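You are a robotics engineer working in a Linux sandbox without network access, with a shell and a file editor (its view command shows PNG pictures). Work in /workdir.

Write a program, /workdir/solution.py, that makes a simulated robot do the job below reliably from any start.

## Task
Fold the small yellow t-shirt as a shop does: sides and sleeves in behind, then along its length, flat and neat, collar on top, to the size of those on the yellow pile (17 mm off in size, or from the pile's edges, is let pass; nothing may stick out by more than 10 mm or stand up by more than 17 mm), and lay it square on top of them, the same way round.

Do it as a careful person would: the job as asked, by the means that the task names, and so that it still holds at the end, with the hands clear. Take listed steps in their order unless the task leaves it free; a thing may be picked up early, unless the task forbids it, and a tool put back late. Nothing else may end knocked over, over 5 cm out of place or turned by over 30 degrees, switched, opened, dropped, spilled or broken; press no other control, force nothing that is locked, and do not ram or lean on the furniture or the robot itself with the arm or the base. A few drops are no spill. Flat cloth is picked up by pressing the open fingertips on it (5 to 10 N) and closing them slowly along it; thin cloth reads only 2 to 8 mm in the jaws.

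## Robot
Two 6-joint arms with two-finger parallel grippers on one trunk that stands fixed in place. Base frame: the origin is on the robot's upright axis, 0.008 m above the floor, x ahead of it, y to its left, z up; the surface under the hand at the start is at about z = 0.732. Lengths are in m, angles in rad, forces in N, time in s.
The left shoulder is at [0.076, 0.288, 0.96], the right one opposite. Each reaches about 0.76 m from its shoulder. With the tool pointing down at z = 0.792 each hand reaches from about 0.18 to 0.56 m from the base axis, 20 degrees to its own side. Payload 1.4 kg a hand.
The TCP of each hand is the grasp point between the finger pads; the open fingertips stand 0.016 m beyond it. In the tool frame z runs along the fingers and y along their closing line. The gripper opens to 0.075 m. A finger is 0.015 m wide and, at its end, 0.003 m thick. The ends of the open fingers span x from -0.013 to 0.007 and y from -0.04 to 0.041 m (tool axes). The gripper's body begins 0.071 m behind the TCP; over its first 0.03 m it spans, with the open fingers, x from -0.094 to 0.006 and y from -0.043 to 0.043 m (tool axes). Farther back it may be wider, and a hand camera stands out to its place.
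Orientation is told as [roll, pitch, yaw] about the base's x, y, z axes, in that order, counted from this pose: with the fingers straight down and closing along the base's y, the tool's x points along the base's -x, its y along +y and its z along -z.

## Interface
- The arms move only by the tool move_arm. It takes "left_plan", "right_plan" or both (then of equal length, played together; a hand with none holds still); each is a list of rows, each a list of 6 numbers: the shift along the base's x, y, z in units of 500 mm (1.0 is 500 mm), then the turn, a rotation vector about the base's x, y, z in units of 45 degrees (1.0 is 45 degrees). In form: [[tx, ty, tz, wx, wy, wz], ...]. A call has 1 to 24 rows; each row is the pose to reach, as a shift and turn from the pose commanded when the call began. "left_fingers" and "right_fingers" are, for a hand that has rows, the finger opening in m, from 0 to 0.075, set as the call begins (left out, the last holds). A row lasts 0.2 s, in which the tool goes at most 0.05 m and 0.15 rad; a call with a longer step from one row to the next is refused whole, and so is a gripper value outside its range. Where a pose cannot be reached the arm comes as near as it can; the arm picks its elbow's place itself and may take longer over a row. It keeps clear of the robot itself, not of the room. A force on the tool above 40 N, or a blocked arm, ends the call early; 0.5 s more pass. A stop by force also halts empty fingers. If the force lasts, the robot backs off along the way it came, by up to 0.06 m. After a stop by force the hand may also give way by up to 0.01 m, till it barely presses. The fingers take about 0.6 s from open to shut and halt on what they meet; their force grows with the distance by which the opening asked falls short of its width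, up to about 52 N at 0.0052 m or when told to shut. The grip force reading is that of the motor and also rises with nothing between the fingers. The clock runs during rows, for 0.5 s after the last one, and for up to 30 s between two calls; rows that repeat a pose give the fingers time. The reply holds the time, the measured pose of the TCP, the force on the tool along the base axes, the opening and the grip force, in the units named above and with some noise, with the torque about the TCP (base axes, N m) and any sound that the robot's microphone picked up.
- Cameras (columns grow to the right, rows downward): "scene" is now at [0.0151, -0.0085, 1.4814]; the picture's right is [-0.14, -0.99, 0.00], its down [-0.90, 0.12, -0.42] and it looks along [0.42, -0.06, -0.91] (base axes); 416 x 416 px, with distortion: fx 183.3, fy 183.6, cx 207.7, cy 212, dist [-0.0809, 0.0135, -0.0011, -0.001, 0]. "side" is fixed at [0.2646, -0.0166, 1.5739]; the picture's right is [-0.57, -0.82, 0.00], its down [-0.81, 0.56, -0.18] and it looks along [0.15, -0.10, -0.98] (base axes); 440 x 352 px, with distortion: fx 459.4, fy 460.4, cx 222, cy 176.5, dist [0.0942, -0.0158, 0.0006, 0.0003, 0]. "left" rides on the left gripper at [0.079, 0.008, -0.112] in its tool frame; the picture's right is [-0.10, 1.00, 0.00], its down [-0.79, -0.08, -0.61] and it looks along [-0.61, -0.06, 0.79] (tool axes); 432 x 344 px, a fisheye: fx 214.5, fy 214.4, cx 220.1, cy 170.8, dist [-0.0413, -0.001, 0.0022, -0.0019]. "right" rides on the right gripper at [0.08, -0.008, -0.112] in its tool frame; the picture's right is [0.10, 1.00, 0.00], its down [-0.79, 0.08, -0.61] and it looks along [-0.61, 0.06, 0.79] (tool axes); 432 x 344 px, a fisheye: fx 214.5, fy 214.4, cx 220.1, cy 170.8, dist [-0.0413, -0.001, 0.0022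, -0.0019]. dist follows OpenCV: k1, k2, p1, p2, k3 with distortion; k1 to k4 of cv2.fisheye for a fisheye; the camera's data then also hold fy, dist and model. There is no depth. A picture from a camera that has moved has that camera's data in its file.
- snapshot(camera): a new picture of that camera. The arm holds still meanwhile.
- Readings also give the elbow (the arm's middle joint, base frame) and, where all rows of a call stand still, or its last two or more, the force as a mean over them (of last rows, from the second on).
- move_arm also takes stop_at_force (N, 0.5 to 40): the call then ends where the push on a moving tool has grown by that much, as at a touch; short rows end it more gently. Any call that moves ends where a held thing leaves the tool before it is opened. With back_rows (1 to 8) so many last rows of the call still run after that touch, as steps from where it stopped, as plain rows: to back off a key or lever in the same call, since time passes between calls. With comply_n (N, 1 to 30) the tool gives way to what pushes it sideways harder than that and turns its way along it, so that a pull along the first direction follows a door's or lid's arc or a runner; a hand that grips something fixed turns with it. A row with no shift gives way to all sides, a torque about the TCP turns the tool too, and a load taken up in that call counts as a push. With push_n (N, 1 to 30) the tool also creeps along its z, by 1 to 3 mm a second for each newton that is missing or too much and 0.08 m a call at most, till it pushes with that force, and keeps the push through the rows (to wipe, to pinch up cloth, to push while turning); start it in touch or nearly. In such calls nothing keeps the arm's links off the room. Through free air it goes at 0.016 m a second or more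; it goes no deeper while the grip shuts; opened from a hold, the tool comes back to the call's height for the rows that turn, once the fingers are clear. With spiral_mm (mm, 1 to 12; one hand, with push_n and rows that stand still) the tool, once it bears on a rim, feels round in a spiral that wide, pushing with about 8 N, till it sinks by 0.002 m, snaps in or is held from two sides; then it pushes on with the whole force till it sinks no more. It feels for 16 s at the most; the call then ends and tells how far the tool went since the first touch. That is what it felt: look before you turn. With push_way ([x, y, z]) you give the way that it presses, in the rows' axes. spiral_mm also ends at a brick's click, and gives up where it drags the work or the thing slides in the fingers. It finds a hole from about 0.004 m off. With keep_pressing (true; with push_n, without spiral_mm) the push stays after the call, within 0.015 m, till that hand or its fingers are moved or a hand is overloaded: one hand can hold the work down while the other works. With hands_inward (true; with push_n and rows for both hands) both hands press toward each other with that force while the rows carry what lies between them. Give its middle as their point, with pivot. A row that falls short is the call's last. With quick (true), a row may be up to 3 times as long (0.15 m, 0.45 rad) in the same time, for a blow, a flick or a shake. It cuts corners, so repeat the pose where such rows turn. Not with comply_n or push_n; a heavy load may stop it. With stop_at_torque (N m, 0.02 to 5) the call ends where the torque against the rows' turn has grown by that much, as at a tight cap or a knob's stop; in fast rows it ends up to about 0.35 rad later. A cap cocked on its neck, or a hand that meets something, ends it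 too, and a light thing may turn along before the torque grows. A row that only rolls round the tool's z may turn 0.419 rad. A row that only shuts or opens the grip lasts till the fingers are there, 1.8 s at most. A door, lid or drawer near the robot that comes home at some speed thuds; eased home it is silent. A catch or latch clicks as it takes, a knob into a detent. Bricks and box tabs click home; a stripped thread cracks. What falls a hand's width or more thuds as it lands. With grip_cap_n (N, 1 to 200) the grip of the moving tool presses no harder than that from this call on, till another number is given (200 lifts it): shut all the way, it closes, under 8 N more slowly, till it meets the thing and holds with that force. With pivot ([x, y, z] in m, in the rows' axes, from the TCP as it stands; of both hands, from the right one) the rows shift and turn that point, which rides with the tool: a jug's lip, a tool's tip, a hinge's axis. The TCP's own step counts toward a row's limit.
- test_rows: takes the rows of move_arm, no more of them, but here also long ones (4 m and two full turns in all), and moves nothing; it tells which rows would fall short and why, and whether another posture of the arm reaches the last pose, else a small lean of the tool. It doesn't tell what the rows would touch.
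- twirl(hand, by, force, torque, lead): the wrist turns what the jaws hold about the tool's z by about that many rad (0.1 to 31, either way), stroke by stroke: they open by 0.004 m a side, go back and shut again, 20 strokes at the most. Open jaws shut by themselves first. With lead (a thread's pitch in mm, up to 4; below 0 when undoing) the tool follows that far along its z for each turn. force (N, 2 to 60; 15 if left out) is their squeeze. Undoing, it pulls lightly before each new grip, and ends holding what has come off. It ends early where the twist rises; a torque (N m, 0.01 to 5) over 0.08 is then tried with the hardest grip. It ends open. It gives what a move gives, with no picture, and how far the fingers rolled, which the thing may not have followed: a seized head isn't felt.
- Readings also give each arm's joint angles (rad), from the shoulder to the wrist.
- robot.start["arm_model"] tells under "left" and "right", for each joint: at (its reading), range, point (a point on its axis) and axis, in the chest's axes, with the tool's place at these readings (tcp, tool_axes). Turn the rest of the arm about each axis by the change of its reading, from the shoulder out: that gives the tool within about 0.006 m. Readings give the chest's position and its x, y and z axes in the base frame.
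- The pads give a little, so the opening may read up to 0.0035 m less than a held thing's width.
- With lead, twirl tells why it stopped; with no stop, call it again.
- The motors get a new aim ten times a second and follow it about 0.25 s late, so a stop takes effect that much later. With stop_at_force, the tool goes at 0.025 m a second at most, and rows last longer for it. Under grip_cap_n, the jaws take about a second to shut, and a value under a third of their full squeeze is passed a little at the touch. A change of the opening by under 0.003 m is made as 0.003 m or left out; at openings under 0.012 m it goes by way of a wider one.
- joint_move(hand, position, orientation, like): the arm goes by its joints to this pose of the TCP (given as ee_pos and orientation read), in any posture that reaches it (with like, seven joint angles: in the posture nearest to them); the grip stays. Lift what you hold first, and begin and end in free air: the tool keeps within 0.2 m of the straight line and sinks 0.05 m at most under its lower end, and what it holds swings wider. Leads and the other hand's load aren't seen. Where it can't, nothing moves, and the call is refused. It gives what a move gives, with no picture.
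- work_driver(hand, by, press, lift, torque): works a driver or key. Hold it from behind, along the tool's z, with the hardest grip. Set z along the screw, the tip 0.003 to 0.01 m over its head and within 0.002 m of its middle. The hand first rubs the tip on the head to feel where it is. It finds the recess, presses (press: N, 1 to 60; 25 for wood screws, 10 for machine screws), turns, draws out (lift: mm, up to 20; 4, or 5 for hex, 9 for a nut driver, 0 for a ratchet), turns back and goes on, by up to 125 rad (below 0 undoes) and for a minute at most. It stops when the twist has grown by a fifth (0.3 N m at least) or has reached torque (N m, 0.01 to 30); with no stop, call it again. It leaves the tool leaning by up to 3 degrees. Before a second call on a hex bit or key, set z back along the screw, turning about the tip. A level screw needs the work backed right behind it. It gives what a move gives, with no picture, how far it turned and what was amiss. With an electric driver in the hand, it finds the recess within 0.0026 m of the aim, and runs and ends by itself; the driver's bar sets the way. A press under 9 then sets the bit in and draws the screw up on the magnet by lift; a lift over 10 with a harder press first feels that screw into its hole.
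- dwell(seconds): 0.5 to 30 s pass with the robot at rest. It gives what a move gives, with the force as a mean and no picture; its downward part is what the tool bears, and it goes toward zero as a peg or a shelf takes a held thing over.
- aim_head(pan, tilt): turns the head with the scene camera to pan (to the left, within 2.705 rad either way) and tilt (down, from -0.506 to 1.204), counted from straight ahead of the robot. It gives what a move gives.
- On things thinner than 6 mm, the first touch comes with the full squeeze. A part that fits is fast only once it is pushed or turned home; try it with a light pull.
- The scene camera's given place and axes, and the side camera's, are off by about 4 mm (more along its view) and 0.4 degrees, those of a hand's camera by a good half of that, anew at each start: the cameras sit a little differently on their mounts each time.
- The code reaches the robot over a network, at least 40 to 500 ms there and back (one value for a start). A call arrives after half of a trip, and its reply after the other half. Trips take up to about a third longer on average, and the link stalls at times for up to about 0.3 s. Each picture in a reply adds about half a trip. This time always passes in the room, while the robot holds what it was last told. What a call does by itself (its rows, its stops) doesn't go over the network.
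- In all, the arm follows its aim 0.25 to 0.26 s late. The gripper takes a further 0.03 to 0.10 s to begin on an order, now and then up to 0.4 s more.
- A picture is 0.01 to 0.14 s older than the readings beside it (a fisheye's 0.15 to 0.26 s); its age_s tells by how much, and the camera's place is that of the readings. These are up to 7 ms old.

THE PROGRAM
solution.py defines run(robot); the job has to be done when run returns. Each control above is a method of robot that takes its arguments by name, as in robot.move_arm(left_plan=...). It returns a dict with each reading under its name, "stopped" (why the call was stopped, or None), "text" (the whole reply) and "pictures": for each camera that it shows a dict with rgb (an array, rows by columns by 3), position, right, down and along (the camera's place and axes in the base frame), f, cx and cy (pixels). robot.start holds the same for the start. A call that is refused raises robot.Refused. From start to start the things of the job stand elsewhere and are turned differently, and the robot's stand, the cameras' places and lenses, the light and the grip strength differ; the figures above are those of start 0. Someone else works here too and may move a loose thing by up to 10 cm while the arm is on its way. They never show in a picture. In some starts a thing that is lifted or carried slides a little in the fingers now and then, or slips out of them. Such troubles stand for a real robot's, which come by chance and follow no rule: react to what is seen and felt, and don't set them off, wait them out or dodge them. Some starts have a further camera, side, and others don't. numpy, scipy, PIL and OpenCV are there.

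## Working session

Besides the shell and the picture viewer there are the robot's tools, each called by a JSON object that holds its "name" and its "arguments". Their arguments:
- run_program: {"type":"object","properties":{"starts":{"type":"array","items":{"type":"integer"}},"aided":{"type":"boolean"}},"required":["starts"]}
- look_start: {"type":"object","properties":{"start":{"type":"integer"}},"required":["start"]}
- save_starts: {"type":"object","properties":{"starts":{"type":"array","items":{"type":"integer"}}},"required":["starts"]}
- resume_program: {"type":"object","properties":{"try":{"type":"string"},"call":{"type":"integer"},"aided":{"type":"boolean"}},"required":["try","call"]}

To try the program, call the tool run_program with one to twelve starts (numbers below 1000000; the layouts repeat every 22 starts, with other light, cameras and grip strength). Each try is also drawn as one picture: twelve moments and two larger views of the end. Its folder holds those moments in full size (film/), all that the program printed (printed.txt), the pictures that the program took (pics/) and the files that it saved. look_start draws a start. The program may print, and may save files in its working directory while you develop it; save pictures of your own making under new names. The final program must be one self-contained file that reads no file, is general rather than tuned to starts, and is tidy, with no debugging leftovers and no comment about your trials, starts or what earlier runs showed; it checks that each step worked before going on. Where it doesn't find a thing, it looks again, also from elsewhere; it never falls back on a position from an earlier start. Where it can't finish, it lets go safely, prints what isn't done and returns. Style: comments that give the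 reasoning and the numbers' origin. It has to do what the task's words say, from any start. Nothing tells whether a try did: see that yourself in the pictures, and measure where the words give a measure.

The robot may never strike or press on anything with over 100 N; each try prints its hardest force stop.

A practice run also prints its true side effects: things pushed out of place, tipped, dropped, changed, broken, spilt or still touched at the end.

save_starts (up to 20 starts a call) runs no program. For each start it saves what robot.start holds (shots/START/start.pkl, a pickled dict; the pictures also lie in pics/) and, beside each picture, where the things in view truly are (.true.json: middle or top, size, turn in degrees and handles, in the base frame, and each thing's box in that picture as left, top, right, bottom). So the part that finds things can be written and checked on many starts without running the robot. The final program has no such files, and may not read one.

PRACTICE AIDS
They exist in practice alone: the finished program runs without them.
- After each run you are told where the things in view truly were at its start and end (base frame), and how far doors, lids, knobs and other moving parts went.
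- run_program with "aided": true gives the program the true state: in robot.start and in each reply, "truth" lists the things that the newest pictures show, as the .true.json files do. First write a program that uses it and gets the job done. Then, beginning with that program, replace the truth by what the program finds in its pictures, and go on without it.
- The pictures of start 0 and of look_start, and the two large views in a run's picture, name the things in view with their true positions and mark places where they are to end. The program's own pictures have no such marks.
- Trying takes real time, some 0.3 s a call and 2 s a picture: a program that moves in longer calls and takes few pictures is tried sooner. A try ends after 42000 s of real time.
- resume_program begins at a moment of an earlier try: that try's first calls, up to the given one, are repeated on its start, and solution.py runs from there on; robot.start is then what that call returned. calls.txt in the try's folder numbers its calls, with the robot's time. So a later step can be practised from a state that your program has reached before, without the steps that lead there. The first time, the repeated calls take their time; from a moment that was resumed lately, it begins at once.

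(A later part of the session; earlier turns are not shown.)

```bash
cd /workdir && cat src/f_fold.py
```

```text
# ---------------------------------------------------------------------------
# Folding the sides in
# ---------------------------------------------------------------------------

# side is +1 for the left of the shirt's frame and -1 for its right. Places (u, v) are written for the left.
SLEEVE_SLANT = 0.55                 # how far the pattern's sleeve points from straight out toward the hem
CUFF = np.array([0.309, 0.244])     # held at this point of the cuff, shoulder and side are drawn equally taut
CUFF_OPENING = 0.04
CUFF_END_HEADING = -0.5             # turned so, the cuff lies down without a twist
# The cuff goes to its mirror image across CREASE. The fold's roll and the pinch use up cloth, so the folded
# edge ends about 3 mm inside that line once it lies flat, at half the pile's width.
CREASE = 0.0933
# Below the sleeves the edge is to lie a little farther in, so that the upper half will hide it.
LOWER_EDGE = 0.084
SIDE_TOLERANCE = 0.014  # so much too far out on both sides, the width is still let pass
TURNED_OVER = 0.127     # where the cloth ends inside this, a dropped sleeve has turned over onto the back
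LEFT_PART = PATTERN[:13]                                # from the left hem corner up to and round the collar
HALF_OPEN = np.vstack([LEFT_PART, STRIP[-2:]])          # with only the right side folded in
SLEEVES = {1: PATTERN[1:7], -1: PATTERN[-7:-1]}         # between the armpit and the shoulder seam


def sleeve_end(view, shirt, side):
    """How far out from the shirt's middle the cloth reaches, on the line that the cuff is carried along."""
    vs = np.arange(0.07, CUFF[1] - 0.012, 0.002)
    # Within three pixels of the cuff, the fitted pattern tells its place better than this one line does.
    return np.append(vs[view.classes(shirt.at(CUFF[0], side * vs, CLOTH_EDGE)) < 0], CUFF[1])[0]


def side_excess(view, shirt, side):
    """How much too far out a side's edge lies, at the hem and at the chest; nothing while it is hidden."""
    edge = view.trace(shirt, *[(0.02, side * 0.1), (0.25, side * 0.1)][::side], 0.005, 0.08)
    return side * np.polyval(fit_line(*edge.T), [0.02, 0.25]) - LOWER_EDGE if len(edge) >= 15 else np.zeros(2)


def sleeve_pose(rig, hand, shirt, side, place, height, share, give):
    """The pose that holds the cuff at a place, when this share of its way is done."""
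    heading = shirt.yaw + side * (SLEEVE_SLANT + (CUFF_END_HEADING - SLEEVE_SLANT) * share)
    # The hand slants forward for reach; over the cloth its camera has to stay higher than over the table.
    return {hand: rig.ease(hand, shirt.at(place[0], side * place[1], height),
                           (heading, 0.45 + 0.1 * share, side * 0.15 * share), give, 0.015 + 0.022 * share)}


def sleeve_hand(rig, shirt, side):
    """The hand that reaches both the cuff and the place where it is to lie."""
    def check(hand):
        if (distance(hand, shirt.at(0.32, side * 0.23)) > PRESS_REACH
                or distance(hand, shirt.at(0.34, -side * 0.035)) > CARRY_REACH):
            raise Trouble("a sleeve is out of reach")
        sleeve_pose(rig, hand, shirt, side, (0.32, 0.23), 0.008, 0, LEVEL)
        sleeve_pose(rig, hand, shirt, side, (0.335, -0.085), 0.016, 1, LOOSE)
        return hand

    return first_plan(check, by_nearness([0, side]))


def sight_cuff(view, shirt, side):
    """Where a hand's camera sees the cuff of a flat sleeve, as a shift (u, v) from where the head saw it.

    At far reach or with the wrist much bent, the calibration can leave a hand a centimetre off.
    It would then pinch only one layer, which leaves the shoulder too wide.
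    """
    seen, share = fit_outline(view, SLEEVES[side], shirt, CLOTH_EDGE, (30, 12, 6), height_known=False)
    shift = shirt.local(seen.at(CUFF[0], side * CUFF[1]))[:2] * [1, side] - CUFF
    NOTE("sight", shift * 1e3, share * 100)
    return shift if share > 0.3 and np.linalg.norm(shift) < 0.02 else np.zeros(2)


def carry_cuff(rig, view, shirt, outline, side):
    """Carry one cuff low over the back, which rolls that whole side over. Returns the shirt's frame."""
    def pose(*where):
        return sleeve_pose(rig, hand, shirt, side, *where)

    # One fingertip comes down 5 mm beyond the cuff, so that the pinch takes both of the sleeve's layers.
    hand, out, begun, shift = sleeve_hand(rig, shirt, side), sleeve_end(view, shirt, side), 0.0, np.zeros(2)
    grip = (CUFF[0], out) + (CUFF_OPENING / 2 - 0.005) * np.array([np.sin(SLEEVE_SLANT), -np.cos(SLEEVE_SLANT)])
    if out < TURNED_OVER:   # dropped on the way: both fingertips go on the sleeve, so as not to take the back with it
        grip, begun = (CUFF[0] + 0.01, out - 0.045), 0.55
    over = pose(grip, 0.07, begun, FREE)
    if not approach(rig, view, over, CUFF_OPENING):
        return shirt
    if out == CUFF[1]:
        rig.go(pose(grip, 0.02, 0.0, LEVEL), rest=1)
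        shift = sight_cuff(rig.look(hand), shirt, side)
    down, lifted = pose(grip + shift, 0.008, begun, LEVEL), pose(grip + shift, 0.02, begun, LOOSE)
    touch = pinch(rig, over, down, lifted, CUFF_OPENING)
    if touch is None:
        return shirt
    # The height of the touch corrects that of the carry; the second cuff has to clear the first.
    low = np.clip(touch[0], 0.0005, 0.0125) + (0.0115 if side < 0 else 0.0175)
    shirt = fit_outline(rig.look(), outline, shirt, CLOTH_EDGE)[0]      # closing the jaws draws the shirt along
    held = shirt.local(rig.tip(hand)[0])[:2] * [1, side] - shift
    NOTE("pinched", side, hand[0], round(rig.gap(hand) * 1e3, 1), out * 1e3, held * 1e3)
    if begun:
        held[1] = 2 * (out + 0.006) - held[1]       # where that spot lay on the flat shirt
    arc = []
    for share in np.linspace(begun + 0.15, 1, 12):
        way = (1 - np.cos(np.pi * share)) / 2
        # A bow toward the hem keeps the side slack while it turns over; the pull at the end straightens it.
        end = held + [np.interp(way, [0, 0.35, 0.65, 0.9], [0, -0.02, -0.01, 0.013]), 2 * (CREASE - held[1]) * way]
        arc.append(pose(end, low + 0.04 * np.sin(np.pi * share), share, LOOSE))
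    if carry(rig, arc, step=0.045):
        before = np.inf
        for _ in range(TRIES):
            hem, chest = side_excess(rig.look(), shirt, side)
            NOTE("edge", np.array([hem, chest]) * 1e3)
            if not 0.003 < max(hem, chest) < before - 0.002:    # a pull that gains nothing drags the whole shirt
                break
            before = max(hem, chest)
            # Taking the cuff farther across draws the edge in at the chest; toward the collar, at the hem.
            across = np.clip(1.2 * chest - 0.15 * hem, 0.0, 0.015)
            end = end + [np.clip(0.6 * hem + 0.25 * across, 0.0, 0.015), -across]
            carry(rig, [pose(end, low, 1, FREE)])
        outward = np.array([np.sin(CUFF_END_HEADING), -np.cos(CUFF_END_HEADING)])
        release(rig, lambda way, up: pose(end + way * outward, low + up, 1, LOOSE), 0.04)
        rig.go(pose(end, low + 0.08, 1, FREE), step=0.03)
        rig.park()
    else:
        let_go(rig, [hand])
    return shirt


def fold_side(rig, shirt, side):
    """Fold one side in, the right one first, until the picture shows it done. Returns the shirt's frame."""
    def locate(view, span):
        places = [search(view, shape, shirt, CLOTH_EDGE, span) for shape in (before, after)]
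        frame, share = max((fit_outline(view, outline, place, CLOTH_EDGE) for place in places), key=lambda fit: fit[1])
        NOTE("share", share * 100)
        if share < 0.2:
            raise Trouble("the shirt can't be made out")
        return frame, view

    def reach(place):
        for each in {side, 1}:
            sleeve_hand(rig, place, each)

    before, after, outline = (PATTERN, HALF_OPEN, PATTERN) if side < 0 else (HALF_OPEN, STRIP, LEFT_PART)
    for _ in range(TRIES):
        TAG("side" + "2" * (side > 0), shirt)
        shirt, view = look_for(rig, shirt.at(0.23, 0.0), locate)
        NOTE("check", sleeve_end(view, shirt, side) * 1e3, side_excess(view, shirt, side) * 1e3)
        if max(sleeve_end(view, shirt, side) - CREASE, *side_excess(view, shirt, side)) < SIDE_TOLERANCE:
            return shirt
        moved = bring_within_reach(rig, view, shirt, before, reach, 0.0)
        if side > 0:    # the edge that is folded already helps to follow the shirt, with the shape that it really has
            folded = view.trace(shirt, (0.41, -0.09), (0.01, -0.09), CLOTH_EDGE)[::6]
            outline = np.vstack([LEFT_PART, folded, folded[-1:] * [0, 1]])
        shirt = moved or carry_cuff(rig, view, shirt, outline, side)
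    raise Trouble("a side could not be folded in")


# ---------------------------------------------------------------------------
# Folding along the length
# ---------------------------------------------------------------------------

LENGTH = 0.228          # from the fold to the collar's points; drawing it onto the pile shortens it by 5 mm
LOWER_HALF = 0.168      # from the hem to the fold, which gives that length; the roll and the collar take the rest
SHOULDER_OPENING = 0.044
# The hands slant in from the sides, where there is room for them. Their heading goes from the first to the second
# of these: the arms need the one to reach the shoulders and the other to keep clear of their beam at the hem.
SHOULDER_HEADINGS = (0.9, 1.9)
# Where the shoulders are let go, from the hem's middle. Being drawn onto the pile will shift the upper half
# by a centimetre on the lower one, so it is laid off by that much the other way, turned about the fold's middle.
SHOULDER_GOAL, SHOULDER_TURN = np.array([-0.026, -0.009]), 0.047
SKEW_LIMIT = 0.09       # a fold turned by more than this leaves a corner of the hem showing
HELD_UP = 0.07          # higher than this, the folded sleeves would drop out
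ARCH = 0.05


def find_strip(view, guess, span):
    """The shirt with both sides folded in, in a frame that puts its neck where the pattern has it."""
    strip = Piece(view, search(view, STRIP, guess, 0.008, span), 0.0, 0.445, 0.008)
    neck = strip.far[abs(strip.far[:, 1]) < 0.022, 0]
    if len(neck) < 3:
        raise Trouble("the collar can't be made out")
    strip = Piece(view, strip.frame.moved(np.median(neck) - NECK - 0.001, 0.0), 0.0, 0.445, 0.008)
    NOTE("strip", strip.widths * 1e3, *[SIDE[h] * 1e3 * np.interp([0.02, 0.12, 0.22, 0.32, 0.40], *strip.sides[h][::int(SIDE[h])].T) for h in HANDS])
    return strip


def find_hem(view, guess):
    """The frame of the strip's lower half, which lies flat while the shoulders are held up."""
    sides = [view.trace(guess, *[(0.015, side * 0.088), (0.2, side * 0.088)][::side], 0.008) for side in (1, -1)]
    frame = guess
    if min(map(len, sides)) > 20:
        slope, offset = np.mean([fit_line(*edge.T) for edge in sides], axis=0)
        frame = guess.moved(0.0, offset, np.arctan(slope))
    hem = view.trace(frame, (0.0, -0.07), (0.0, 0.07), 0.005)
    if len(hem) > 8:
        frame = frame.moved(np.median(hem[:, 0]), 0.0)
    NOTE("hem", list(map(len, sides)), len(hem), guess.local(frame.origin)[:2] * 1e3, np.degrees(frame.yaw - guess.yaw))
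    return frame


def fold_errors(view, hem):
    """How much too near the hem the fold lies, and how much too far it is turned clockwise."""
    fold = view.trace(hem, (LOWER_HALF, 0.06), (LOWER_HALF, -0.06), 0.02, 0.06)
    if len(fold) <= 8:
        return 0.0, 0.0
    slope, place = fit_line(*fold.T[::-1])
    return LOWER_HALF - place, slope + SHOULDER_TURN / 2


def shoulder_poses(rig, middle, v, heights, share, give):
    """Both hands' poses, v to either side of a frame's origin, when this share of their way is done."""
    heading = np.interp(share, (0.0, 0.5), SHOULDER_HEADINGS)
    return {hand: rig.ease(hand, middle.at(0.0, SIDE[hand] * v, height),
                           (middle.yaw - SIDE[hand] * heading, 0.65, 0.0), give)
            for hand, height in zip(HANDS, heights + np.zeros(2))}


def shoulder_arc(rig, start, goal, v, low):
    """From where the shoulders are held up, in a flat arch to where they are let go."""
    arc, (u, aside, _) = [], goal.local(start.origin)
    for share in np.linspace(0, 1, 12):
        over = (1 - np.cos(np.pi * share)) / 2
        askew = max(0.0, 1 - 2 * over)          # halfway, the hands are in line with the lower half
        middle = goal.moved(u * (1 - over), askew * aside, askew * (start.yaw - goal.yaw))
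        height = HELD_UP * (1 - share) + low * share + ARCH * np.sin(np.pi * share)
        arc.append(shoulder_poses(rig, middle, v, height, 0.1 + 0.9 * over, FREE if share < 0.5 else LOOSE))
    return arc


def carry_shoulders(rig, strip):
    """Lay the upper half back over the lower one, which brings the front up.

    Returns the folded shirt's frame, or None if the strip still lies open.
    """
    # The far fingertips come down on the shoulder seams, 2 cm in from the sides.
    frame, v = strip.frame, strip.widths[1] / 2 - 0.021
    seam = np.interp([v, -v], *strip.far[::-1, ::-1].T).clip(0.41, 0.436).mean()
    grip = frame.moved(seam - SHOULDER_OPENING / 2 * np.sin(SHOULDER_HEADINGS[0]), 0.0)
    over, down, lifted = (shoulder_poses(rig, grip, *where)
                          for where in ((v + 0.02, 0.07, 0, FREE), (v, 0.012, 0, LEVEL), (v, 0.025, 0.05, LOOSE)))
    if not approach(rig, strip.view, over, SHOULDER_OPENING):
        return None
    touch = pinch(rig, over, down, lifted, SHOULDER_OPENING)
    if touch is None:
        return None
    low = 0.023 + touch.clip(0.003, 0.011)
    # A pull straightens the strip, and brings its hem onto the table, into sight and away from the beam.
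    us = np.arange(-0.05, 0.12, 0.005)
    beside = frame.at(us[:, None], [-0.11, 0.11])
    hidden = ((strip.view.classes(beside) == 0) | (beside[..., 0] < BEAM_HALF[0] + 0.075)).any(1)
    pull = np.clip(max(us[hidden], default=-0.1) + 0.03, 0.01, 0.08)
    NOTE("shoulders", seam * 1e3, "pull", pull * 1e3, frame.origin[:2] * 1e3)
    pull, lift = first_plan(lambda way: (way, [
        shoulder_poses(rig, grip.moved(way * s, 0.0), v, HELD_UP * (0.4 + 0.6 * s), 0.1 * s, FREE)
        for s in (0.3, 0.6, 1.0)]), pull - np.array([0.0, 0.01, 0.02]))
    # Lifting also draws the hem along, by 0.4 of the height.
    held, frame = grip.moved(pull, 0.0), frame.moved(pull + 0.4 * HELD_UP, 0.0)
    slack, turn, again = 0.0, SHOULDER_TURN, False
    while carry(rig, lift, step=0.04):
        frame = find_hem(rig.look(), frame)
        goal = frame.moved(*SHOULDER_GOAL).moved(slack, 0.0, turn)
        arc = shoulder_arc(rig, held, goal, v, low)
        if not carry(rig, arc[1:], **SWIFT):
            done = rig.progress(arc)
            if done < 9 and any(holding(rig, [hand]) for hand in HANDS):
                rig.follow(arc[done::-1])       # the hand that still holds takes the upper half back
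                break
            rig.follow(arc[done:])
        TAG("cend", frame.moved(0.305, 0, np.pi))
        excess, skew = fold_errors(rig.look(), frame)
        NOTE("fold", excess * 1e3, np.degrees(skew), HEM(frame))
        if (excess > 0.012 or abs(skew) > SKEW_LIMIT) and not again and holding(rig, HANDS):
            print("The fold is out of place; laying the upper half over again.")
            # The lower half has slid along, so the fold shows half of the hands' error in length and twice it in turn.
            lift, slack, turn, again = arc[-2::-1], 2 * excess * (excess > 0.012), turn + skew / 2, True
            continue
        outward = np.array([-np.sin(SHOULDER_HEADINGS[1]), -np.cos(SHOULDER_HEADINGS[1])])
        release(rig, lambda way, up: shoulder_poses(rig, goal.moved(way * outward[0], 0.0), v + way * outward[1],
                                                    low + up, 1, LOOSE), 0.03)
        rig.go(shoulder_poses(rig, goal.moved(0.04, 0.0), v + 0.03, 0.13, 1, FREE), step=0.03)
        rig.park()
        return frame.moved(LOWER_HALF - LENGTH / 2, 0.0, np.pi)
    rig.go(shoulder_poses(rig, held, v, low, 0.1, FREE))
    let_go(rig, HANDS)
    return None


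def fold_length(rig, frame):
    def reach(place):
        if max(distance(hand, place.at(0.422, 0.07 * SIDE[hand])) for hand in HANDS) > PRESS_REACH:
            raise Trouble("a shoulder is out of reach")
        if place.origin[0] < BEAM_HALF[0] + 0.013:
            raise Trouble("the hem lies under the arms' beam")
        shoulder_poses(rig, place.moved(0.422, 0.0), 0.07, 0.012, 0, LEVEL)

    for _ in range(TRIES):
        TAG("strip", frame)
        strip = look_for(rig, frame.at(0.23, 0.0), lambda view, span: find_strip(view, frame, span))
        TAG("len", strip.frame)
        frame = bring_within_reach(rig, strip.view, strip.frame, STRIP, reach, 0.02)
        if frame is None:
            frame, packet = strip.frame, carry_shoulders(rig, strip)
            if packet:
                return packet
    raise Trouble("the shoulders could not be laid over")
```

```bash
cd /workdir && cat src/b_vision.py
```

```text
# ---------------------------------------------------------------------------
# Pictures
# ---------------------------------------------------------------------------

# The flat shirt's pattern (u from the hem, v from the middle; measured in a picture
# from above): hem corner, armpit, the cuff's two ends, shoulder seam, collar.
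HALF_PATTERN = [(-0.002, 0.167), (0.259, 0.168), (0.247, 0.204), (0.338, 0.262), (0.352, 0.246),
                (0.393, 0.176), (0.406, 0.149), (0.437, 0.071), (0.451, 0.054), (0.438, 0.031)]
NECK = 0.4345           # u of the neck opening's middle
CLOTH_EDGE = 0.003      # height of the flat shirt's visible edge over the table
# The same for a shirt of the pile, from its middle: fold, side, shoulder, collar.
HALF_FOLDED = [(-0.108, 0.056), (-0.1, 0.083), (-0.061, 0.089), (0.082, 0.0905), (0.09, 0.085),
               (0.096, 0.064), (0.11, 0.049), (0.1, 0.029)]
PILE_EDGE = -0.008      # its rounded sides are widest this far under its top


def mirrored(half, neck):
    return np.array(half + [(neck, 0.0)] + [(u, -v) for u, v in half[::-1]])


PATTERN, FOLDED = mirrored(HALF_PATTERN, NECK), mirrored(HALF_FOLDED, 0.098)
STRIP = mirrored([(0.0, 0.09), (0.43, 0.09)] + HALF_PATTERN[-3:], NECK)     # with both sides folded in


def outline_points(polygon, step=0.008):
    """Points along a clockwise polygon, and its outward normals there."""
    points, normals = [], []
    for a, b in zip(polygon, np.roll(polygon, -1, 0)):
        count = max(1, int(np.linalg.norm(b - a) / step))
        along = unit(b - a)
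        points += [a + (b - a) * (k + 0.5) / count for k in range(count)]
        normals += [(-along[1], along[0])] * count
    return np.array(points), np.array(normals)


class View:
    """A picture, its camera's pose (columns of axes: right, down, along) and its colour classes."""

    def __init__(self, picture):
        self.lens = picture
        self.rgb = np.asarray(picture["rgb"], np.float32)
        self.told = (np.array(picture["position"], float),
                     np.array([picture[k] for k in ("right", "down", "along")], float).T)
        self.pose = self.told
        # Logarithms make the measures blind to brightness; the offset calms dark, grainy pixels.
        red, green, blue = np.moveaxis(np.log(cv2.GaussianBlur(self.rgb, (0, 0), 0.6) + 12), -1, 0)
        self.warmth = red - blue                # cloth about 0.88, wood 0.55, the grey robot and room 0.1
        tint = 2 * green - red - blue           # cloth about 0.63, wood about 0.15
        cloth = self.warmth[(self.warmth > 0.35) & (tint > 0.4)]
        if len(cloth) > 300:                    # the cloth's known colour tells the camera's cast
            self.warmth -= np.median(cloth) - 0.88
        # The black arms can take on a warm cast, but have under half the table's brightness.
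        self.warmth[red < np.median(red[self.warmth > 0.35]) - 0.5] = 0.0
        warm = tint[self.warmth > 0.35]
        cloth, wood = warm[warm > 0.4], warm[warm <= 0.4]
        level = (np.median(cloth) + np.median(wood)) / 2 if min(len(cloth), len(wood)) > 300 else 0.4
        self.yellow = tint - level              # above 0 on yellow cloth

    def project(self, points, pose=None):
        """Pixel (column, row) of each point; far outside the picture where the lens can't see it."""
        position, axes = pose or self.pose
        x, y, z = np.moveaxis((points - position) @ axes, -1, 0)
        k = self.lens["dist"]
        radius = np.hypot(x, y).clip(1e-9)
        angle = np.arctan2(radius, z)
        if self.lens["model"] == "fisheye":
            t = angle**2
            scale = angle * (1 + t * (k[0] + t * (k[1] + t * (k[2] + t * k[3])))) / radius
            col, row, seen = x * scale, y * scale, angle < 1.35
        else:
            a, b = x / z.clip(0.02), y / z.clip(0.02)
            t = a * a + b * b
            scale = 1 + t * (k[0] + t * (k[1] + t * k[4]))
            col = a * scale + 2 * k[2] * a * b + k[3] * (t + 2 * a * a)
            row = b * scale + k[2] * (t + 2 * b * b) + 2 * k[3] * a * b
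            seen = angle < 1.08
        pixels = np.stack([self.lens["f"] * col + self.lens["cx"], self.lens["fy"] * row + self.lens["cy"]], -1)
        return np.where(seen[..., None], pixels, -1e3)

    @staticmethod
    def sample(image, pixels, outside=np.nan):
        return map_coordinates(image, [pixels[..., 1], pixels[..., 0]], order=1, cval=outside)

    def classes(self, points):
        """+1 where a point shows yellow cloth, -1 where it shows the table, 0 where it is hidden."""
        pixels = self.project(points)
        yellow, warm = self.sample(self.yellow, pixels, -1.0), self.sample(self.warmth, pixels, 0.0)
        return np.where(yellow > 0, 1.0, np.where(warm > 0.35, -1.0, 0.0))

    def edges(self, points, normals, reach):
        """Look across a predicted outline, reach pixels each way, for where cloth gives way to table.

        Returns the points that have such an edge, the edge's pixels and its normals in the picture.
        """
        pixels = self.project(points)
        along = self.project(points + 0.001 * np.cross(UP, normals)) - pixels
        across = unit(along[:, ::-1] * [-1, 1])
        across *= np.sign(np.sum((self.project(points + 0.001 * normals) - pixels) * across, 1))[:, None]
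        steps = np.arange(-reach, reach + 0.1, 0.5)
        line = self.sample(self.yellow, pixels[:, None] + steps[:, None] * across[:, None])
        cost = np.where((line[:, :-1] > 0) & (line[:, 1:] <= 0), abs(steps[:-1]), np.inf)
        found = pixels + (steps[cost.argmin(1)] + 0.25)[:, None] * across
        good = np.isfinite(cost.min(1)) & (self.sample(self.warmth, found + 3 * across, 0.0) > 0.35)
        good &= (self.sample(self.yellow, found + 3 * across) < 0) & (self.sample(self.yellow, found - 3 * across) > 0)
        points, found, across = points[good], found[good], across[good]
        # Blur mixes colours linearly, so the share of cloth colour summed across the edge
        # places it to a fraction of a pixel however sharp the camera is.
        steps = np.linspace(-2.5, 2.5, 11)
        line = self.sample(self.rgb @ np.float32([-1, 2, -1]), found[:, None] + steps[:, None] * across[:, None], 0.0)
        share = ((line - line[:, -1:]) / (line[:, :1] - line[:, -1:]).clip(1.0)).clip(-0.2, 1.2)
        return points, found + (0.5 * share.sum(1) - 2.75)[:, None] * across, across

    def trace(self, frame, a, b, height, reach=0.035):
        """The cloth's edge (u, v) within reach of the line from a to b, with the table to that line's left."""
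        share = np.linspace(0, 1, 2 + int(np.linalg.norm(np.subtract(b, a)) / 0.005))[:, None]
        points = frame.at(*(a + share * np.subtract(b, a)).T, height)
        normal = unit(np.cross(UP, points[-1] - points[0]))
        pixels = np.median(np.linalg.norm(self.project(points + reach * normal) - self.project(points), axis=1))
        points, found, across = self.edges(points, np.tile(normal, (len(points), 1)), np.clip(round(pixels), 3, 60))
        for _ in range(2):
            pixels = self.project(points)
            per_metre = np.sum((self.project(points + 0.001 * normal) - pixels) * across, 1) / 0.001
            points = points + (np.sum((found - pixels) * across, 1) / per_metre)[:, None] * normal
        return frame.local(points)[:, :2]


def on_table(frame, polygon, height):
    """A polygon's outline points and normals, laid out in a frame."""
    points, normals = outline_points(polygon)
    return frame.at(*points.T, height), frame.at(*normals.T) - frame.origin


def fit_outline(view, polygon, frame, height, reaches=(8, 4, 3), height_known=True):
    """Shift and turn a frame until the polygon lies on the cloth's edges. Also the share that does."""
    total = len(outline_points(polygon)[0])
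    for reach in reaches:
        points, found, across = view.edges(*on_table(frame, polygon, height), reach)
        if len(points) < 0.2 * total:
            return frame, 0.0
        local = frame.local(points)

        def misfit(x):
            return np.sum((view.project(frame.moved(*x).at(*local.T)) - found) * across, 1)

        x, rest = best_fit(misfit, np.zeros(3 if height_known else 4), outlier=reach / 4)
        frame = frame.moved(*x)
    return frame, np.sum(abs(rest) < reach / 3) / total


def search(view, polygon, guess, height, span=0.15, turn=0.6, cell=0.006):
    """Try a polygon at every place within span of a guess, and every turn within turn; returns the best frame."""
    middle = np.array([(polygon[:, 0].min() + polygon[:, 0].max()) / 2, 0.0])
    half = 5 + int(np.linalg.norm(polygon - middle, axis=1).max() / cell)
    grid = cell * np.arange(-half - int(span / cell), half + int(span / cell) + 1)
    around = Frame(*guess.at(*middle), 0.0)
    seen = view.classes(around.at(grid[:, None], grid, height)).astype(np.float32)
    best = (-np.inf,)
    for yaw in guess.yaw + 0.06 * np.arange(-int(turn / 0.06), int(turn / 0.06) + 1):
        corners = (polygon - middle) @ rot_z(yaw)[:2, :2].T / cell + half
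        inside = cv2.fillPoly(np.zeros((2 * half + 1,) * 2, np.float32), [np.int32(corners[:, ::-1].round())], 1.0)
        # Cloth inside the polygon and table in a rim round it both count for it.
        score = cv2.matchTemplate(seen, 2 * inside - cv2.dilate(inside, np.ones((9, 9))), cv2.TM_CCORR)
        i, j = np.unravel_index(score.argmax(), score.shape)
        best = max(best, (score[i, j], grid[i + half], grid[j + half], wrap(yaw)))
    return around.moved(*best[1:]).moved(-middle[0], 0.0)


def fit_line(along, across):
    """Slope and offset of a straight edge, little swayed by a bulge or a rounded corner."""
    return best_fit(lambda x: np.polyval(x, along) - across, [0.0, np.median(across)], outlier=0.003)[0]


class Piece:
    """The shirt with its sides folded in, as traced in one picture.

    frame lies on its middle line. sides (by hand), near and far hold the (u, v) of its edges in that frame.
    """

    def __init__(self, view, frame, near, far, height):
        for _ in range(2):
            ends = [(near + 0.015, 0.09), (far - 0.035, 0.09)]
            self.sides = {"left": view.trace(frame, *ends, height),
                          "right": view.trace(frame, *np.multiply(ends, [1, -1])[::-1], height)}
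            if min(map(len, self.sides.values())) < 8:
                raise Trouble("the shirt's folded sides can't be made out")
            left, right = (fit_line(*self.sides[hand].T) for hand in HANDS)
            slope, offset = (left + right) / 2
            self.frame, frame = frame, frame.moved(0.0, offset, np.arctan(slope))
        self.view, self.widths = view, np.polyval(left - right, [ends[0][0], ends[1][0]])
        self.near = view.trace(self.frame, (near, -0.07), (near, 0.07), height)
        self.far = view.trace(self.frame, (far - 0.012, 0.08), (far - 0.012, -0.08), height)


def disturbed(before, after, table):
    """Whether cloth has come or gone between two pictures, over more than a blurred edge's width."""
    grid = Frame(0, 0, table, 0).at(np.arange(0.15, 0.85, 0.003)[:, None], np.arange(-0.8, 0.6, 0.003), 0.01)
    same = before.classes(grid) * after.classes(grid)
    changed = np.uint8(same < 0) & cv2.erode(np.uint8(same != 0), np.ones((9, 9)))    # not at an arm's outline
    return cv2.morphologyEx(changed, cv2.MORPH_OPEN, np.ones((4, 4))).sum() > 120


# ---------------------------------------------------------------------------
# Calibration
# ---------------------------------------------------------------------------

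class Calibration:
    """Turns readings into true poses.

    The hands lie up to 2 cm and 6 degrees from where they are read, too much for pinching an edge.
    The flat shirt is a target of known shape that all cameras see, so one fit over a dozen pictures
    ties the head camera, both arms and the table together.
    """

    # Expected size of each error (m, rad). The camera mounts' are from the robot's description.
    HEAD_SPREAD = [0.004, 0.004, 0.006] + [0.007] * 3
    ARM_SPREAD = ([0.0025] * 3 + [0.005] * 3                    # the hand camera's mount
                  + [0.02, 0.005, 0.005, 0.01, 0.02]            # the arm's mount: shift and tilt
                  + [0.01, 0.03, 0.02, 0.07, 0.04, 0.05]        # the joints' zeros
                  + [0.02])                                     # the wrist's sag under the hand

    def __init__(self):
        self.table = 0.738      # "about 0.732", give or take a centimetre: only a first guess
        self.errors = {"scene": np.zeros(6), "left": np.zeros(18), "right": np.zeros(18)}
        self.fingertips = []

    def true_pose(self, hand, tcp, axes, errors=None):
        """Where the TCP and tool axes are when they read so."""
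        e = self.errors[hand] if errors is None else errors
        q = inverse(hand, tcp, axes)[0]
        _, model_tcp, model_axes = forward(hand, q)
        sag = e[17] * np.sin(q[4]) * np.cos(q[1] + q[2] + q[3])
        _, true_tcp, true_axes = forward(hand, q + e[11:17] + [0, 0, 0, 0, sag, 0])
        tilt = rot([e[9], e[10], 0.0])
        true_tcp = shoulder(hand) + e[6:9] + tilt @ (true_tcp - shoulder(hand))
        return tcp + true_tcp - model_tcp, tilt @ true_axes @ model_axes.T @ axes

    def command(self, hand, tip, axes):
        """The TCP pose to command so that the fingertips truly come to this pose."""
        goal = tip - axes @ TIP
        tcp, ask = goal, axes
        for _ in range(3):
            true_tcp, true_axes = self.true_pose(hand, tcp, ask)
            tcp, ask = tcp + goal - true_tcp, ask @ true_axes.T @ axes
        return tcp, rot(rot_vector(ask))

    def camera_pose(self, camera, view, reading, errors=None):
        e = self.errors[camera] if errors is None else errors
        position, axes = view.told
        if camera in HANDS:
            true_tcp, true_axes = self.true_pose(camera, *reading, e)
            turn = true_axes @ reading[1].T
            position, axes = true_tcp + turn @ (position - reading[0]), turn @ axes
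        return position + axes @ e[:3], axes @ rot(e[3:6])

    def note_fingertips(self, hand, view, reading):
        """Find the open fingers' dark ends in their camera's picture: they tell how it sits on the hand."""
        # The points of the two ends that stand highest in the picture, in tool axes.
        ends = reading[0] + np.array([[0.008, -0.0385, 0.0127], [0.008, 0.0385, 0.0127]]) @ reading[1].T
        found = []
        for col, row in view.project(ends, view.told).astype(int) - 16:
            patch = cv2.resize(view.rgb[row:row + 33, col:col + 33, 0], None, fx=4, fy=4, interpolation=cv2.INTER_CUBIC)
            dark = patch < (np.median(patch) + np.percentile(patch, 3)) / 2
            _, labels, stats, _ = cv2.connectedComponentsWithStats(np.uint8(dark))
            rows, cols = np.nonzero(labels == 1 + stats[1:, cv2.CC_STAT_AREA].argmax())
            if rows.min() == 0 or dark.mean() > 0.35:       # something else that is dark lies behind it
                return
            found.append([col + cols[rows < rows.min() + 6].mean() / 4 - 0.375, row + rows.min() / 4 - 0.5])
        self.fingertips.append((hand, view, ends, np.array(found)))

    @staticmethod
    def match(view, shirt):
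        """Move one camera freely until the pattern lies on the shirt; returns the edges found, or None."""
        points, normals = on_table(shirt, PATTERN, CLOTH_EDGE)
        position, axes = view.pose
        rim = np.stack([points - 0.012 * normals, points + 0.012 * normals])
        best = (-np.inf,)
        for a in np.arange(-0.2, 0.21, 0.025):
            for b in np.arange(-0.2, 0.21, 0.025):
                view.pose = position, axes @ rot([a, b, 0.0])
                inner, outer = view.classes(rim)
                best = max(best, (inner.sum() - outer.sum() - 50 * np.hypot(a, b), a, b))

        def pose(x):
            return position + x[:3], axes @ rot(x[3:])

        x = np.array([0, 0, 0, best[1], best[2], 0.0])
        for reach in (16, 12, 8, 5, 3):
            view.pose = pose(x)
            seen, found, across = view.edges(points, normals, reach)
            if len(seen) < 50:
                return None

            def misfit(x):
                return np.append(np.sum((view.project(seen, pose(x)) - found) * across, 1), x[:3] / 0.02)

            x, rest = best_fit(misfit, x, outlier=reach / 4)
        close = abs(rest[:-3]) < 1.5
        return (shirt.local(seen[close]), found[close], across[close]) if close.mean() > 0.75 else None

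    def solve(self, shots, shirt):
        """Fit all errors and the shirt's place to shots of (camera, view, reading, edges)."""
        parts = {"scene": slice(4, 10), "left": slice(10, 28), "right": slice(28, 46)}
        spread = np.array(self.HEAD_SPREAD + 2 * self.ARM_SPREAD)

        def misfit(x):
            frame, rows = Frame(*x[:4]), []
            for camera, view, reading, (local, found, across) in shots:
                pose = self.camera_pose(camera, view, reading, x[parts[camera]])
                # The head is stiff; a hand's pictures also carry the play in its joints.
                weight = 2.0 if camera == "scene" else 0.4
                rows.append(weight * np.sum((view.project(frame.at(*local.T), pose) - found) * across, 1))
            for hand, view, ends, found in self.fingertips:
                e, (position, axes) = x[parts[hand]], view.told
                rows.append((view.project(ends, (position + axes @ e[:3], axes @ rot(e[3:6]))) - found).ravel())
            return np.concatenate(rows + [x[4:] / spread])

        start = np.concatenate([shirt.origin, [shirt.yaw]] + [self.errors[c] for c in parts])
        x, rest = best_fit(misfit, start, rounds=3)
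        self.errors = {camera: x[part] for camera, part in parts.items()}
        self.table = x[2]
        return Frame(*x[:4]), np.sqrt(np.mean(rest**2))
```

```bash
cd /workdir && cat src/e_hand.py; cat dev/mk.sh dev/final.sh; cat dev/var_len.py; cat dev/s34.py
```

```text
# ---------------------------------------------------------------------------
# Handling cloth
# ---------------------------------------------------------------------------

TRIES = 6
PRESS = {"push_n": 5, "push_way": [0, 0, -1]}       # with the joints' friction that makes 7 to 10 N
SHOVE = {"push_n": 4, "push_way": [0, 0, -1]}
SWIFT = {"step": 0.14, "spin": 0.42, "quick": True}     # one row for each pose of a path
# Under friction the soft joints trail their command, and two slanted hands slip toward each other, by this much.
SHOVE_LAG, SHOVE_SPREAD = 0.008, 0.009
# From a shoulder: how far the arm is still bent enough to press, how far it carries cloth, and how far out
# the middle of a folded shirt may lie if the fingers press on its near side.
PRESS_REACH, CARRY_REACH, SLIDE_REACH = 0.63, 0.675, 0.73


def holding(rig, hands, least=0.0008):
    """Two layers of this cloth read 1.5 mm in the jaws, empty jaws 0."""
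    return all(rig.gap(hand) > least for hand in hands)


def rise(rig, goals):
    """Lift the hands after a press. That has lowered their command, to about 8 mm under what they bore on."""
    def note_height(under):
        for hand in goals:
            tcp, axes = rig.asked[hand]
            rig.asked[hand] = np.append(tcp[:2], rig.reading(hand)[0][2] - under), axes

    note_height(0.008)
    rig.go(goals, step=0.015)
    note_height(0.0)


def approach(rig, view, over, opening):
    """Bring the hands over the cloth; False if things no longer lie as in the picture that was planned on."""
    rig.travel(over, fingers=opening)
    if disturbed(view, rig.look(), rig.cal.table):
        print("Something has been moved; looking again.")
        rig.park()
        return False
    return True


def pinch(rig, over, down, lifted, opening, least=0.0013):
    """Press the open fingertips on the cloth, close them and lift it a little.

    Returns the heights at which the hands bore on it; None, with the arms parked, if they got no hold.
    """
    rig.go(down)
    rig.stay(down, 5, **PRESS)
    rig.stay(down, 3, fingers=0.0, **PRESS)
    heights = np.array([rig.tip(hand)[0][2] - rig.cal.table for hand in down])
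    NOTE("gap", *[rig.gap(h) * 1e3 for h in down], heights * 1e3)
    if holding(rig, down, least):
        rise(rig, lifted)
        if holding(rig, down, least):
            return heights
    print("A pinch missed; looking again.")
    rig.stay(down, fingers=opening)
    rise(rig, over)
    rig.park()
    return None


def carry(rig, path, **options):
    """Follow a path with cloth in the jaws; False if it was stopped or the cloth has slipped out."""
    stopped = rig.follow(path, **options)
    if stopped or not holding(rig, path[0]):
        print("Carrying the cloth failed:", stopped or "the jaws are empty")
        return False
    return True


def release(rig, poses, way, opening=0.022):
    """Pinched cloth stands up as a pleat, so the fingers open only a little and wipe it flat, out over its edge.

    poses(way, up) gives the hands' poses so far along that wipe and so far above it.
    """
    path = first_plan(lambda way: [poses(way, 0.0), poses(way, 0.03)], np.linspace(way, 0.0, 4))
    rig.stay(path[0], fingers=opening)
    rig.follow(path, step=0.012)


def raised(rig, hands):
    """The hands' poses 7 cm straight above where they are."""
    goals = {}
    for hand in hands:
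        tip, axes = rig.tip(hand)
        yaw, lean, dip = Rotation.from_matrix(axes @ DOWN).as_euler("ZXY")
        goals[hand] = rig.ease(hand, tip + 0.07 * UP, (yaw, -dip, lean), FREE)
    return goals


def let_go(rig, hands):
    """Open the jaws where they are, which is never more than a hand's width up, and park the arms."""
    rig.stay(hands, 2, fingers=0.04)
    rig.go(raised(rig, hands))
    rig.park()


def pile_distance(rig, frame, outline):
    return box_distance(rig.pile.local(frame.at(*outline_points(outline, 0.02)[0].T))[:, :2], [0.105, 0.09]).min()


def overhang_gauge(view, table):
    """A function that tells how far points lie beyond what this picture shows of the table and the cloth on it."""
    grid = Frame(0, -1.0, table, 0).at(0.005 * np.arange(220)[:, None], 0.005 * np.arange(360))
    seen = view.classes(grid)
    cloth = cv2.morphologyEx(np.uint8(seen == 1), cv2.MORPH_CLOSE, np.ones((15, 15)))      # with its print
    unknown = np.uint8(seen == 0) & (1 - cv2.dilate(cloth, np.ones((5, 5))))
    beyond = 0.005 * cv2.distanceTransform(unknown, cv2.DIST_L2, 3)
    return lambda points: View.sample(beyond, points[:, 1::-1] / 0.005 + [200, 0], 1.0).max()


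def plan_shove(rig, start, goal, spots):
    """Steps (frame, poses) that slide cloth to a goal under fingertips at spots {hand: (u, v, heading, pitch)}."""
    def poses(frame, height, give, spread=0.0):
        return {hand: rig.ease(hand, frame.at(u, v + SIDE[hand] * spread * pitch, height),
                               (frame.yaw + heading, pitch, 0.0), give)
                for hand, (u, v, heading, pitch) in spots.items()}

    shift, turn = (goal.origin - start.origin) * [1, 1, 0], goal.yaw - start.yaw
    shift, count = shift + SHOVE_LAG * unit(shift), 6 + int(abs(turn) / 0.12)
    frames = [Frame(*(start.origin + s * shift), start.yaw + s * turn) for s in np.linspace(0, 1, count)]
    # The last step is tried first, since it is the likeliest to be out of reach.
    steps = [(frame, poses(frame, 0.015, EXACT, SHOVE_SPREAD * (frame is not frames[0]))) for frame in frames[::-1]]
    steps = [(start, poses(start, 0.08, LOOSE))] + steps[::-1]
    rig.rehearse([step[1] for step in steps])
    return steps


def shove(rig, view, steps):
    """Cloth grips the fingertips and itself better than the table, so under a light press it slides as one piece.

    Returns the frame that the hands have got it to.
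    """
    frames, (over, down, *path) = zip(*steps)
    if not approach(rig, view, over, OPEN):
        return frames[0]
    stopped = rig.go(down) or rig.stay(down, 7, **SHOVE) or rig.follow(path, step=0.015, rest=1, **SHOVE)
    if stopped:
        print("Sliding the shirt ended early:", stopped)
    reached = rig.progress([over, down] + path)
    rise(rig, raised(rig, down))
    rig.park()
    return frames[reached]


def bring_within_reach(rig, view, shirt, outline, reach, overhang):
    """Slide the shirt with both hands, no farther than needed, to where reach(frame) raises no Trouble.

    Returns its new frame, or None if the shirt can stay. overhang is how far it may leave the bare table.
    """
    def plan(place):
        if pile_distance(rig, place, outline) < 0.02:
            raise Trouble("the pile is in the way")
        for u, v in ((0.0, 0.0), (0.015, 0.01), (0.015, -0.01)):        # a shove may fall short by so much
            reach(place.moved(u, v))
        ways = [unit(shirt.local(place.at(0.22, 0.0))[:2] - [0.22, 0.0]), (-1.0, 0.0)]
        return first_plan(lambda spots: plan_shove(rig, shirt, place, spots),
                          [stance(middle, *way) for way in ways for middle in (0.22, 0.19, 0.25, 0.16)])

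    def stance(middle, du, dv):
        # Cloth wrinkles where it is pushed or left to trail far, so the hands stand abreast, ahead of its middle.
        # They lean in from the sides, so that they fit next to each other. No fingertip may be beyond the hem:
        # on the bare table it would jam.
        return {hand: (max(0.075, middle + 0.06 * du + 0.11 * side * dv),
                       outline[0, 1] * (0.3 * dv + 0.7 * side * abs(du)), -side * np.pi / 2, 0.65)
                for hand, side in SIDE.items()}

    def cost(place):
        points = place.at(*rim.T)
        return np.linalg.norm(points - shirt.at(*rim.T), axis=1).max() + 3 * max(0.0, beyond(points) - overhang)

    try:
        reach(shirt)
        return None
    except Trouble:
        rim, beyond = outline_points(outline, 0.03)[0], overhang_gauge(view, rig.cal.table)
    places = [shirt.moved(u, v, turn) for u in np.arange(-0.24, 0.11, 0.01) for v in np.arange(-0.24, 0.25, 0.02)
              for turn in (0.0, -shirt.yaw / 2, -shirt.yaw)]
    steps = first_plan(plan, sorted(places, key=cost))
    NOTE("shove", shirt.local(steps[-1][0].origin)[:2] * 1e3, np.degrees(steps[-1][0].yaw - shirt.yaw), steps[-1][0].origin[:2] * 1e3)
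    return shove(rig, view, steps)
#!/bin/bash
cd /workdir; cat src/[a-y]_*.py dev/hooks.py "$@" > solution.py; python3 -c "import solution"
#!/bin/bash
cd /workdir; cat src/[a-y]_*.py | grep -vE '^\s*(NOTE|TAG)\(' > solution.py; grep -nE 'NOTE|TAG|HEM\(|TRACE|open\(' solution.py; python3 -c "import solution"; python3 -m pyflakes solution.py 2>/dev/null; wc solution.py; awk 'length>120{print FILENAME": "FNR": "length}' solution.py
_stay=Rig.stay
def stay(s,hands,rows=1,fingers=None,**o):
    r=_stay(s,hands,rows,fingers,**o)
    if CTX['tag']=='len' and o.get('push_n')==5 and len(hands)==2 and fingers is None:
        TAG('bite'); s.look('left'); s.look('right'); TAG('len')
    return r
Rig.stay=stay
_fe=fold_errors
def fold_errors(view,hem):
    if CTX['truth']:
        t=CTX['truth'][0]; NOTE('true',hem.local(np.array(t['own_corners'][:2]+[t['neck']]))[:,:2]*1e3)
    return _fe(view,hem)
_fh=find_hem
def find_hem(view,guess):
    f=_fh(view,guess)
    if CTX['truth']:
        t=CTX['truth'][0]; NOTE('true0',f.local(np.array(t['own_corners'][:2]+[t['neck']]))[:,:2]*1e3)
    return f
"""s34.py RUN: shoulder corner in the jaws, seen against predicted"""
import sys
src=open('/workdir/dev/clean.py').read().split("ds=sorted")[0]; exec(src)
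def NOTE(*a): pass
def ld(f):
    d=pickle.load(open(f,'rb')); v=View(d['pic']); v.pose=d['pose']; return v,Frame(*d['frame']),d
cols=[]
for dd in sorted(glob.glob(f'/workdir/runs/{ARGS[0]}_start*')):
    ims=[]
    for f in sorted(glob.glob(dd+'/v*bite.pkl'))[:2]:
        v,F,d=ld(f); h='left' if 'left' in f else 'right'; sg=SIDE[h]
        a=d['pic']['rgb'].astype(np.float32); a*=200/np.percentile(a[100:200,140:300,0],90); a=cv2.resize(a.clip(0,255).astype(np.uint8),None,fx=2,fy=2,interpolation=2)
        for p in v.project(F.at(np.arange(0.436,0.3,-0.01),sg*0.086,0.005)): cv2.circle(a,tuple(np.int32(2*p)),2,(0,0,255),-1)
        a=a[200:380,290:590].copy(); cv2.putText(a,dd.split('start')[1],(3,12),0,0.5,(255,0,255)); ims.append(a)
        tip,ax=d['tips'][h]; print(dd[-8:],h,(F.local(tip)*1e3).round(),np.round(Rotation.from_matrix(F.axes.T@ax@DOWN).as_euler('ZXY'),2),inverse(h,tip-ax@TIP,ax)[0].round(2))
    cols.append(np.vstack(ims))
cols+=[cols[0]*0]*(-len(cols)%6)
Image.fromarray(np.vstack([np.hstack(cols[k:k+6]) for k in range(0,len(cols),6)])).save('/tmp/a.png')
```

```bash
cd /workdir && cat dev/hooks.py; cat dev/clean.py | head -30; ls runs/078_start*/ | head -60; ls -d runs/078*
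```

```text
# ---- development hooks ----
import os, time, pickle
START=int(os.getcwd().split('start')[-1].split('_')[0]) if 'start' in os.getcwd() else -1
T0=time.time()
def LOG(*a):
    with open('log.txt','a') as f: print(*a,file=f)
np.set_printoptions(suppress=True,linewidth=200)
CTX={'frame':None,'tag':'','n':0,'calls':0}
_play=Rig.play
def play(s,paths,fingers=None,**o):
    r=_play(s,paths,fingers,**o)
    F=CTX['frame']
    ex={k:v for k,v in s.reply.items() if isinstance(v,str) and k not in('text','stopped','stops so far')}
    if ex: LOG('   EXTRA',ex)
    if F is not None:
        for h in paths:
            p,R=s.reading(h)
            LOG(f"{CTX['tag']:8s} t={s.reply['t']:.1f} rt={time.time()-T0:.0f} {h[0]} tip={(F.local(s.tip(h)[0])*1e3).round(1)} lag={((p-s.asked[h][0])*1e3).round(1)} {np.degrees(rot_vector(R@s.asked[h][1].T)).round(1)} F={s.reply[h+'_ft_force']} gap={s.gap(h)*1e3:.1f} gf={s.reply[h+'_finger_force']} m={inverse(h,p,R)[1].min():.2f} {r or ''}")
    return r
Rig.play=play
def look(s,camera='scene'):
    r=s.robot.snapshot(camera=camera); view=View(r['pictures'][camera])
    view.pose=s.cal.camera_pose(camera,view,s.reading(camera) if camera in HANDS else None) if camera!='side' else view.told
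    F=CTX['frame']; CTX['truth']=[t for t in r.get('truth') or [] if 'own_corners' in t]
    if F is not None:
        CTX['n']+=1
        pickle.dump(dict(pic=r['pictures'][camera],pose=view.pose,frame=(*F.origin,F.yaw),truth=r.get('truth'),tips={h:s.tip(h) for h in HANDS}),open(f"v{CTX['n']:02d}_{camera}_{CTX['tag']}.pkl",'wb'))
        if r.get('truth') and camera=='scene':
            for t in r['truth']:
                if 'own_corners' in t: LOG('   truth',(F.local(np.array(t['own_corners']+[t['neck']]))*1e3).round().astype(int).tolist(),'top',round((t['top_z']-F.origin[2])*1e3))
    return view
Rig.look=look
def tag(t): CTX['tag']=t
def save_state(rig,name,**kw):
    os.makedirs('/workdir/state',exist_ok=True)
    pickle.dump(dict(errors=rig.cal.errors,table=rig.cal.table,asked=rig.asked,t=rig.reply['t'],**kw),open(name+'.state','wb')); LOG('STATE',name,rig.reply['t'])
_calibrate=calibrate
def calibrate(rig):
    fn=f'/workdir/state/cal_{START}.pkl'; CTX['rig']=rig
    if os.path.exists(fn):
        d=pickle.load(open(fn,'rb')); rig.cal.errors,rig.cal.table=d['errors'],d['table']; F=Frame(*d['F']); rig.face(F.at(0.23,0)+[0,-0.1,0])
    else:
        F=_calibrate(rig); LOG('cal',F.origin,F.yaw,rig.reply['t'],time.time()-T0)
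        pickle.dump(dict(errors=rig.cal.errors,table=rig.cal.table,F=(*F.origin,F.yaw)),open(fn,'wb'))
    TAG('pile',F)
    return F
import glob,traceback
def fmt(x):
    if isinstance(x,np.ndarray): return '['+' '.join(str(int(round(v))) if np.isfinite(v) else 'nan' for v in x.ravel())+']'
    if isinstance(x,(float,np.floating)): return '%.1f'%x if abs(x)<30 else '%.0f'%x
    return str(x)
def NOTE(*a): LOG('RES',*map(fmt,a))
def TAG(t,F=None):
    CTX['tag']=t
    if F is not None: CTX['frame']=F
_print=print
def print(*a,**k):
    if 'file' not in k: LOG('RES SAY',*a)
    else: _print(*a,**k)
def saved_frame(run,pat,k=-1): return Frame(*pickle.load(open(sorted(glob.glob(f'/workdir/runs/{run}_start{START}/v*{pat}.pkl'))[k],'rb'))['frame'])
def resume(robot):
    rig=Rig(robot); d=pickle.load(open(f'/workdir/state/cal_{START}.pkl','rb')); rig.cal.errors,rig.cal.table=d['errors'],d['table']; return rig
main=run
def TRACE(): return traceback.format_exc().splitlines()[-1][:150]+' | '+' '.join(l.split(',')[-1].strip()[3:]+':'+l.split(',')[1][6:] for l in traceback.format_exc().splitlines() if l.startswith('  File'))
def after(rig): TAG('laid'); rig.look()
def run(robot):
    globals().update(globals().get('VAR',{}).get(START,{}))
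    try: main(robot); after(CTX['rig'])
    except Exception as e: LOG('RES FAIL CRASH',TRACE())
def HEM(F): return F.local(np.array(CTX['truth'][0]['own_corners'][:2]))[:,0]*1e3 if CTX['truth'] else ''
def CORN(F): return F.local(np.array(CTX['truth'][0]['corners']))*1e3 if CTX['truth'] else ''
def TOP(rig): return ([(t['top_z']-rig.pile.origin[2])*1e3 for t in rig.robot.snapshot(camera='right').get('truth') or [] if 'own_corners' in t]+[''])[0]
"""clean.py RUN: replay the calibration of a clean try, then show pile / packet / end from above"""
import sys
ARGS=sys.argv[1:]
__name__='x'
exec(open('/workdir/dev/recal.py').read())
from multiprocessing import Pool
def view_of(rig,f):
    v=View(pic(f)); cam='right' if 'right' in os.path.basename(f) else 'left'
    A=rot(rot_vector(v.told[1]@MOUNT[cam][1].T)); rd=(v.told[0]-A@MOUNT[cam][0],A)
    v.pose=rig.cal.camera_pose(cam,v,rd); v.warmth[:]=1; v.tip=rig.cal.true_pose(cam,*rd)[0]; return v
def top(v,P,h,label):
    q=0.0008; g=0.14-np.arange(int(0.28/q))*q; hh=0.12-np.arange(int(0.24/q))*q
    uv=v.project(P.at(g[:,None],hh,h)).astype(np.float32); a=cv2.remap(v.lens['rgb'],uv[...,0],uv[...,1],2).astype(np.float32); a*=190/np.percentile(a[...,0],80)
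    y=a.mean(2); a=(a+3*(cv2.GaussianBlur(y,(0,0),1)-cv2.GaussianBlur(y,(0,0),6))[...,None]).clip(0,255).astype(np.uint8)
    for u,w in outline_points(FOLDED,0.008)[0]: cv2.circle(a,(int((0.12-w)/q),int((0.14-u)/q)),1,(0,0,255),-1)
    cv2.putText(a,label,(3,12),0,0.45,(255,0,255)); return a
def one(d):
    s=d.split('start')[1]; rig=Fake(d); c=d+'/cal.pkl'
    if os.path.exists(c): rig.cal.errors,rig.cal.table=pickle.load(open(c,'rb'))
    else:
        calibrate(rig); pickle.dump((rig.cal.errors,rig.cal.table),open(c,'wb'))
    fs=[f for f in sorted(glob.glob(d+'/pics/*.png')) if ('right' in os.path.basename(f) or 'left' in os.path.basename(f)) and int(os.path.basename(f)[:3])>54]
    vs=[v for v in (view_of(rig,f) for f in fs) if v.tip[2]-rig.cal.table>0.15]
    def guess(v):
        p,A=v.pose; return p
    # pile pictures: the first, and the third from last
    def pile_of(v):
        best=(None,0)
        g=Frame(*v.tip[:2],rig.cal.table+0.04,-1.5)
        g=search(v,FOLDED,g,PILE_EDGE,0.25,np.pi/2,0.008)
runs/078_start13/:
calls.txt
film
film.png
log.txt
pics
printed.txt
solution.py
v01_scene_pile.pkl
v02_right_pile.pkl
v03_scene_side.pkl
v04_scene_side.pkl
v05_scene_side.pkl
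v06_scene_side.pkl
v07_right_side.pkl
v08_scene_side.pkl
v09_scene_side.pkl
v10_scene_side.pkl
v11_scene_side2.pkl
v12_scene_side2.pkl
v13_left_side2.pkl
v14_scene_side2.pkl
v15_scene_side2.pkl
v16_scene_side2.pkl
v17_scene_strip.pkl
v18_scene_len.pkl
v19_scene_strip.pkl
v20_scene_len.pkl
v21_left_bite.pkl
v22_right_bite.pkl
v23_scene_len.pkl
v24_scene_cend.pkl
v25_scene_turn.pkl
v26_scene_turn.pkl
v27_scene_turn.pkl
v28_scene_turn.pkl
v29_scene_turn.pkl
v30_scene_pile2.pkl
v31_right_pile2.pkl
v32_right_packet.pkl
v33_scene_packet.pkl
v34_scene_packet.pkl
v35_right_drag.pkl
v36_scene_drag.pkl
v37_right_drag.pkl
v38_scene_drag.pkl
v39_right_drag.pkl
v40_scene_drag.pkl
v41_right_drag.pkl
v42_scene_drag.pkl
v43_right_drag.pkl
v44_scene_drag.pkl
v45_right_drag.pkl
v46_scene_drag.pkl
v47_right_laid.pkl
v48_scene_laid.pkl

runs/078_start15/:
calls.txt
film
runs/078_start13
runs/078_start15
runs/078_start16
runs/078_start19
runs/078_start28
runs/078_start35
runs/078_start37
runs/078_start4
runs/078_start5
runs/078_start6
runs/078_start776767
runs/078_start9
```

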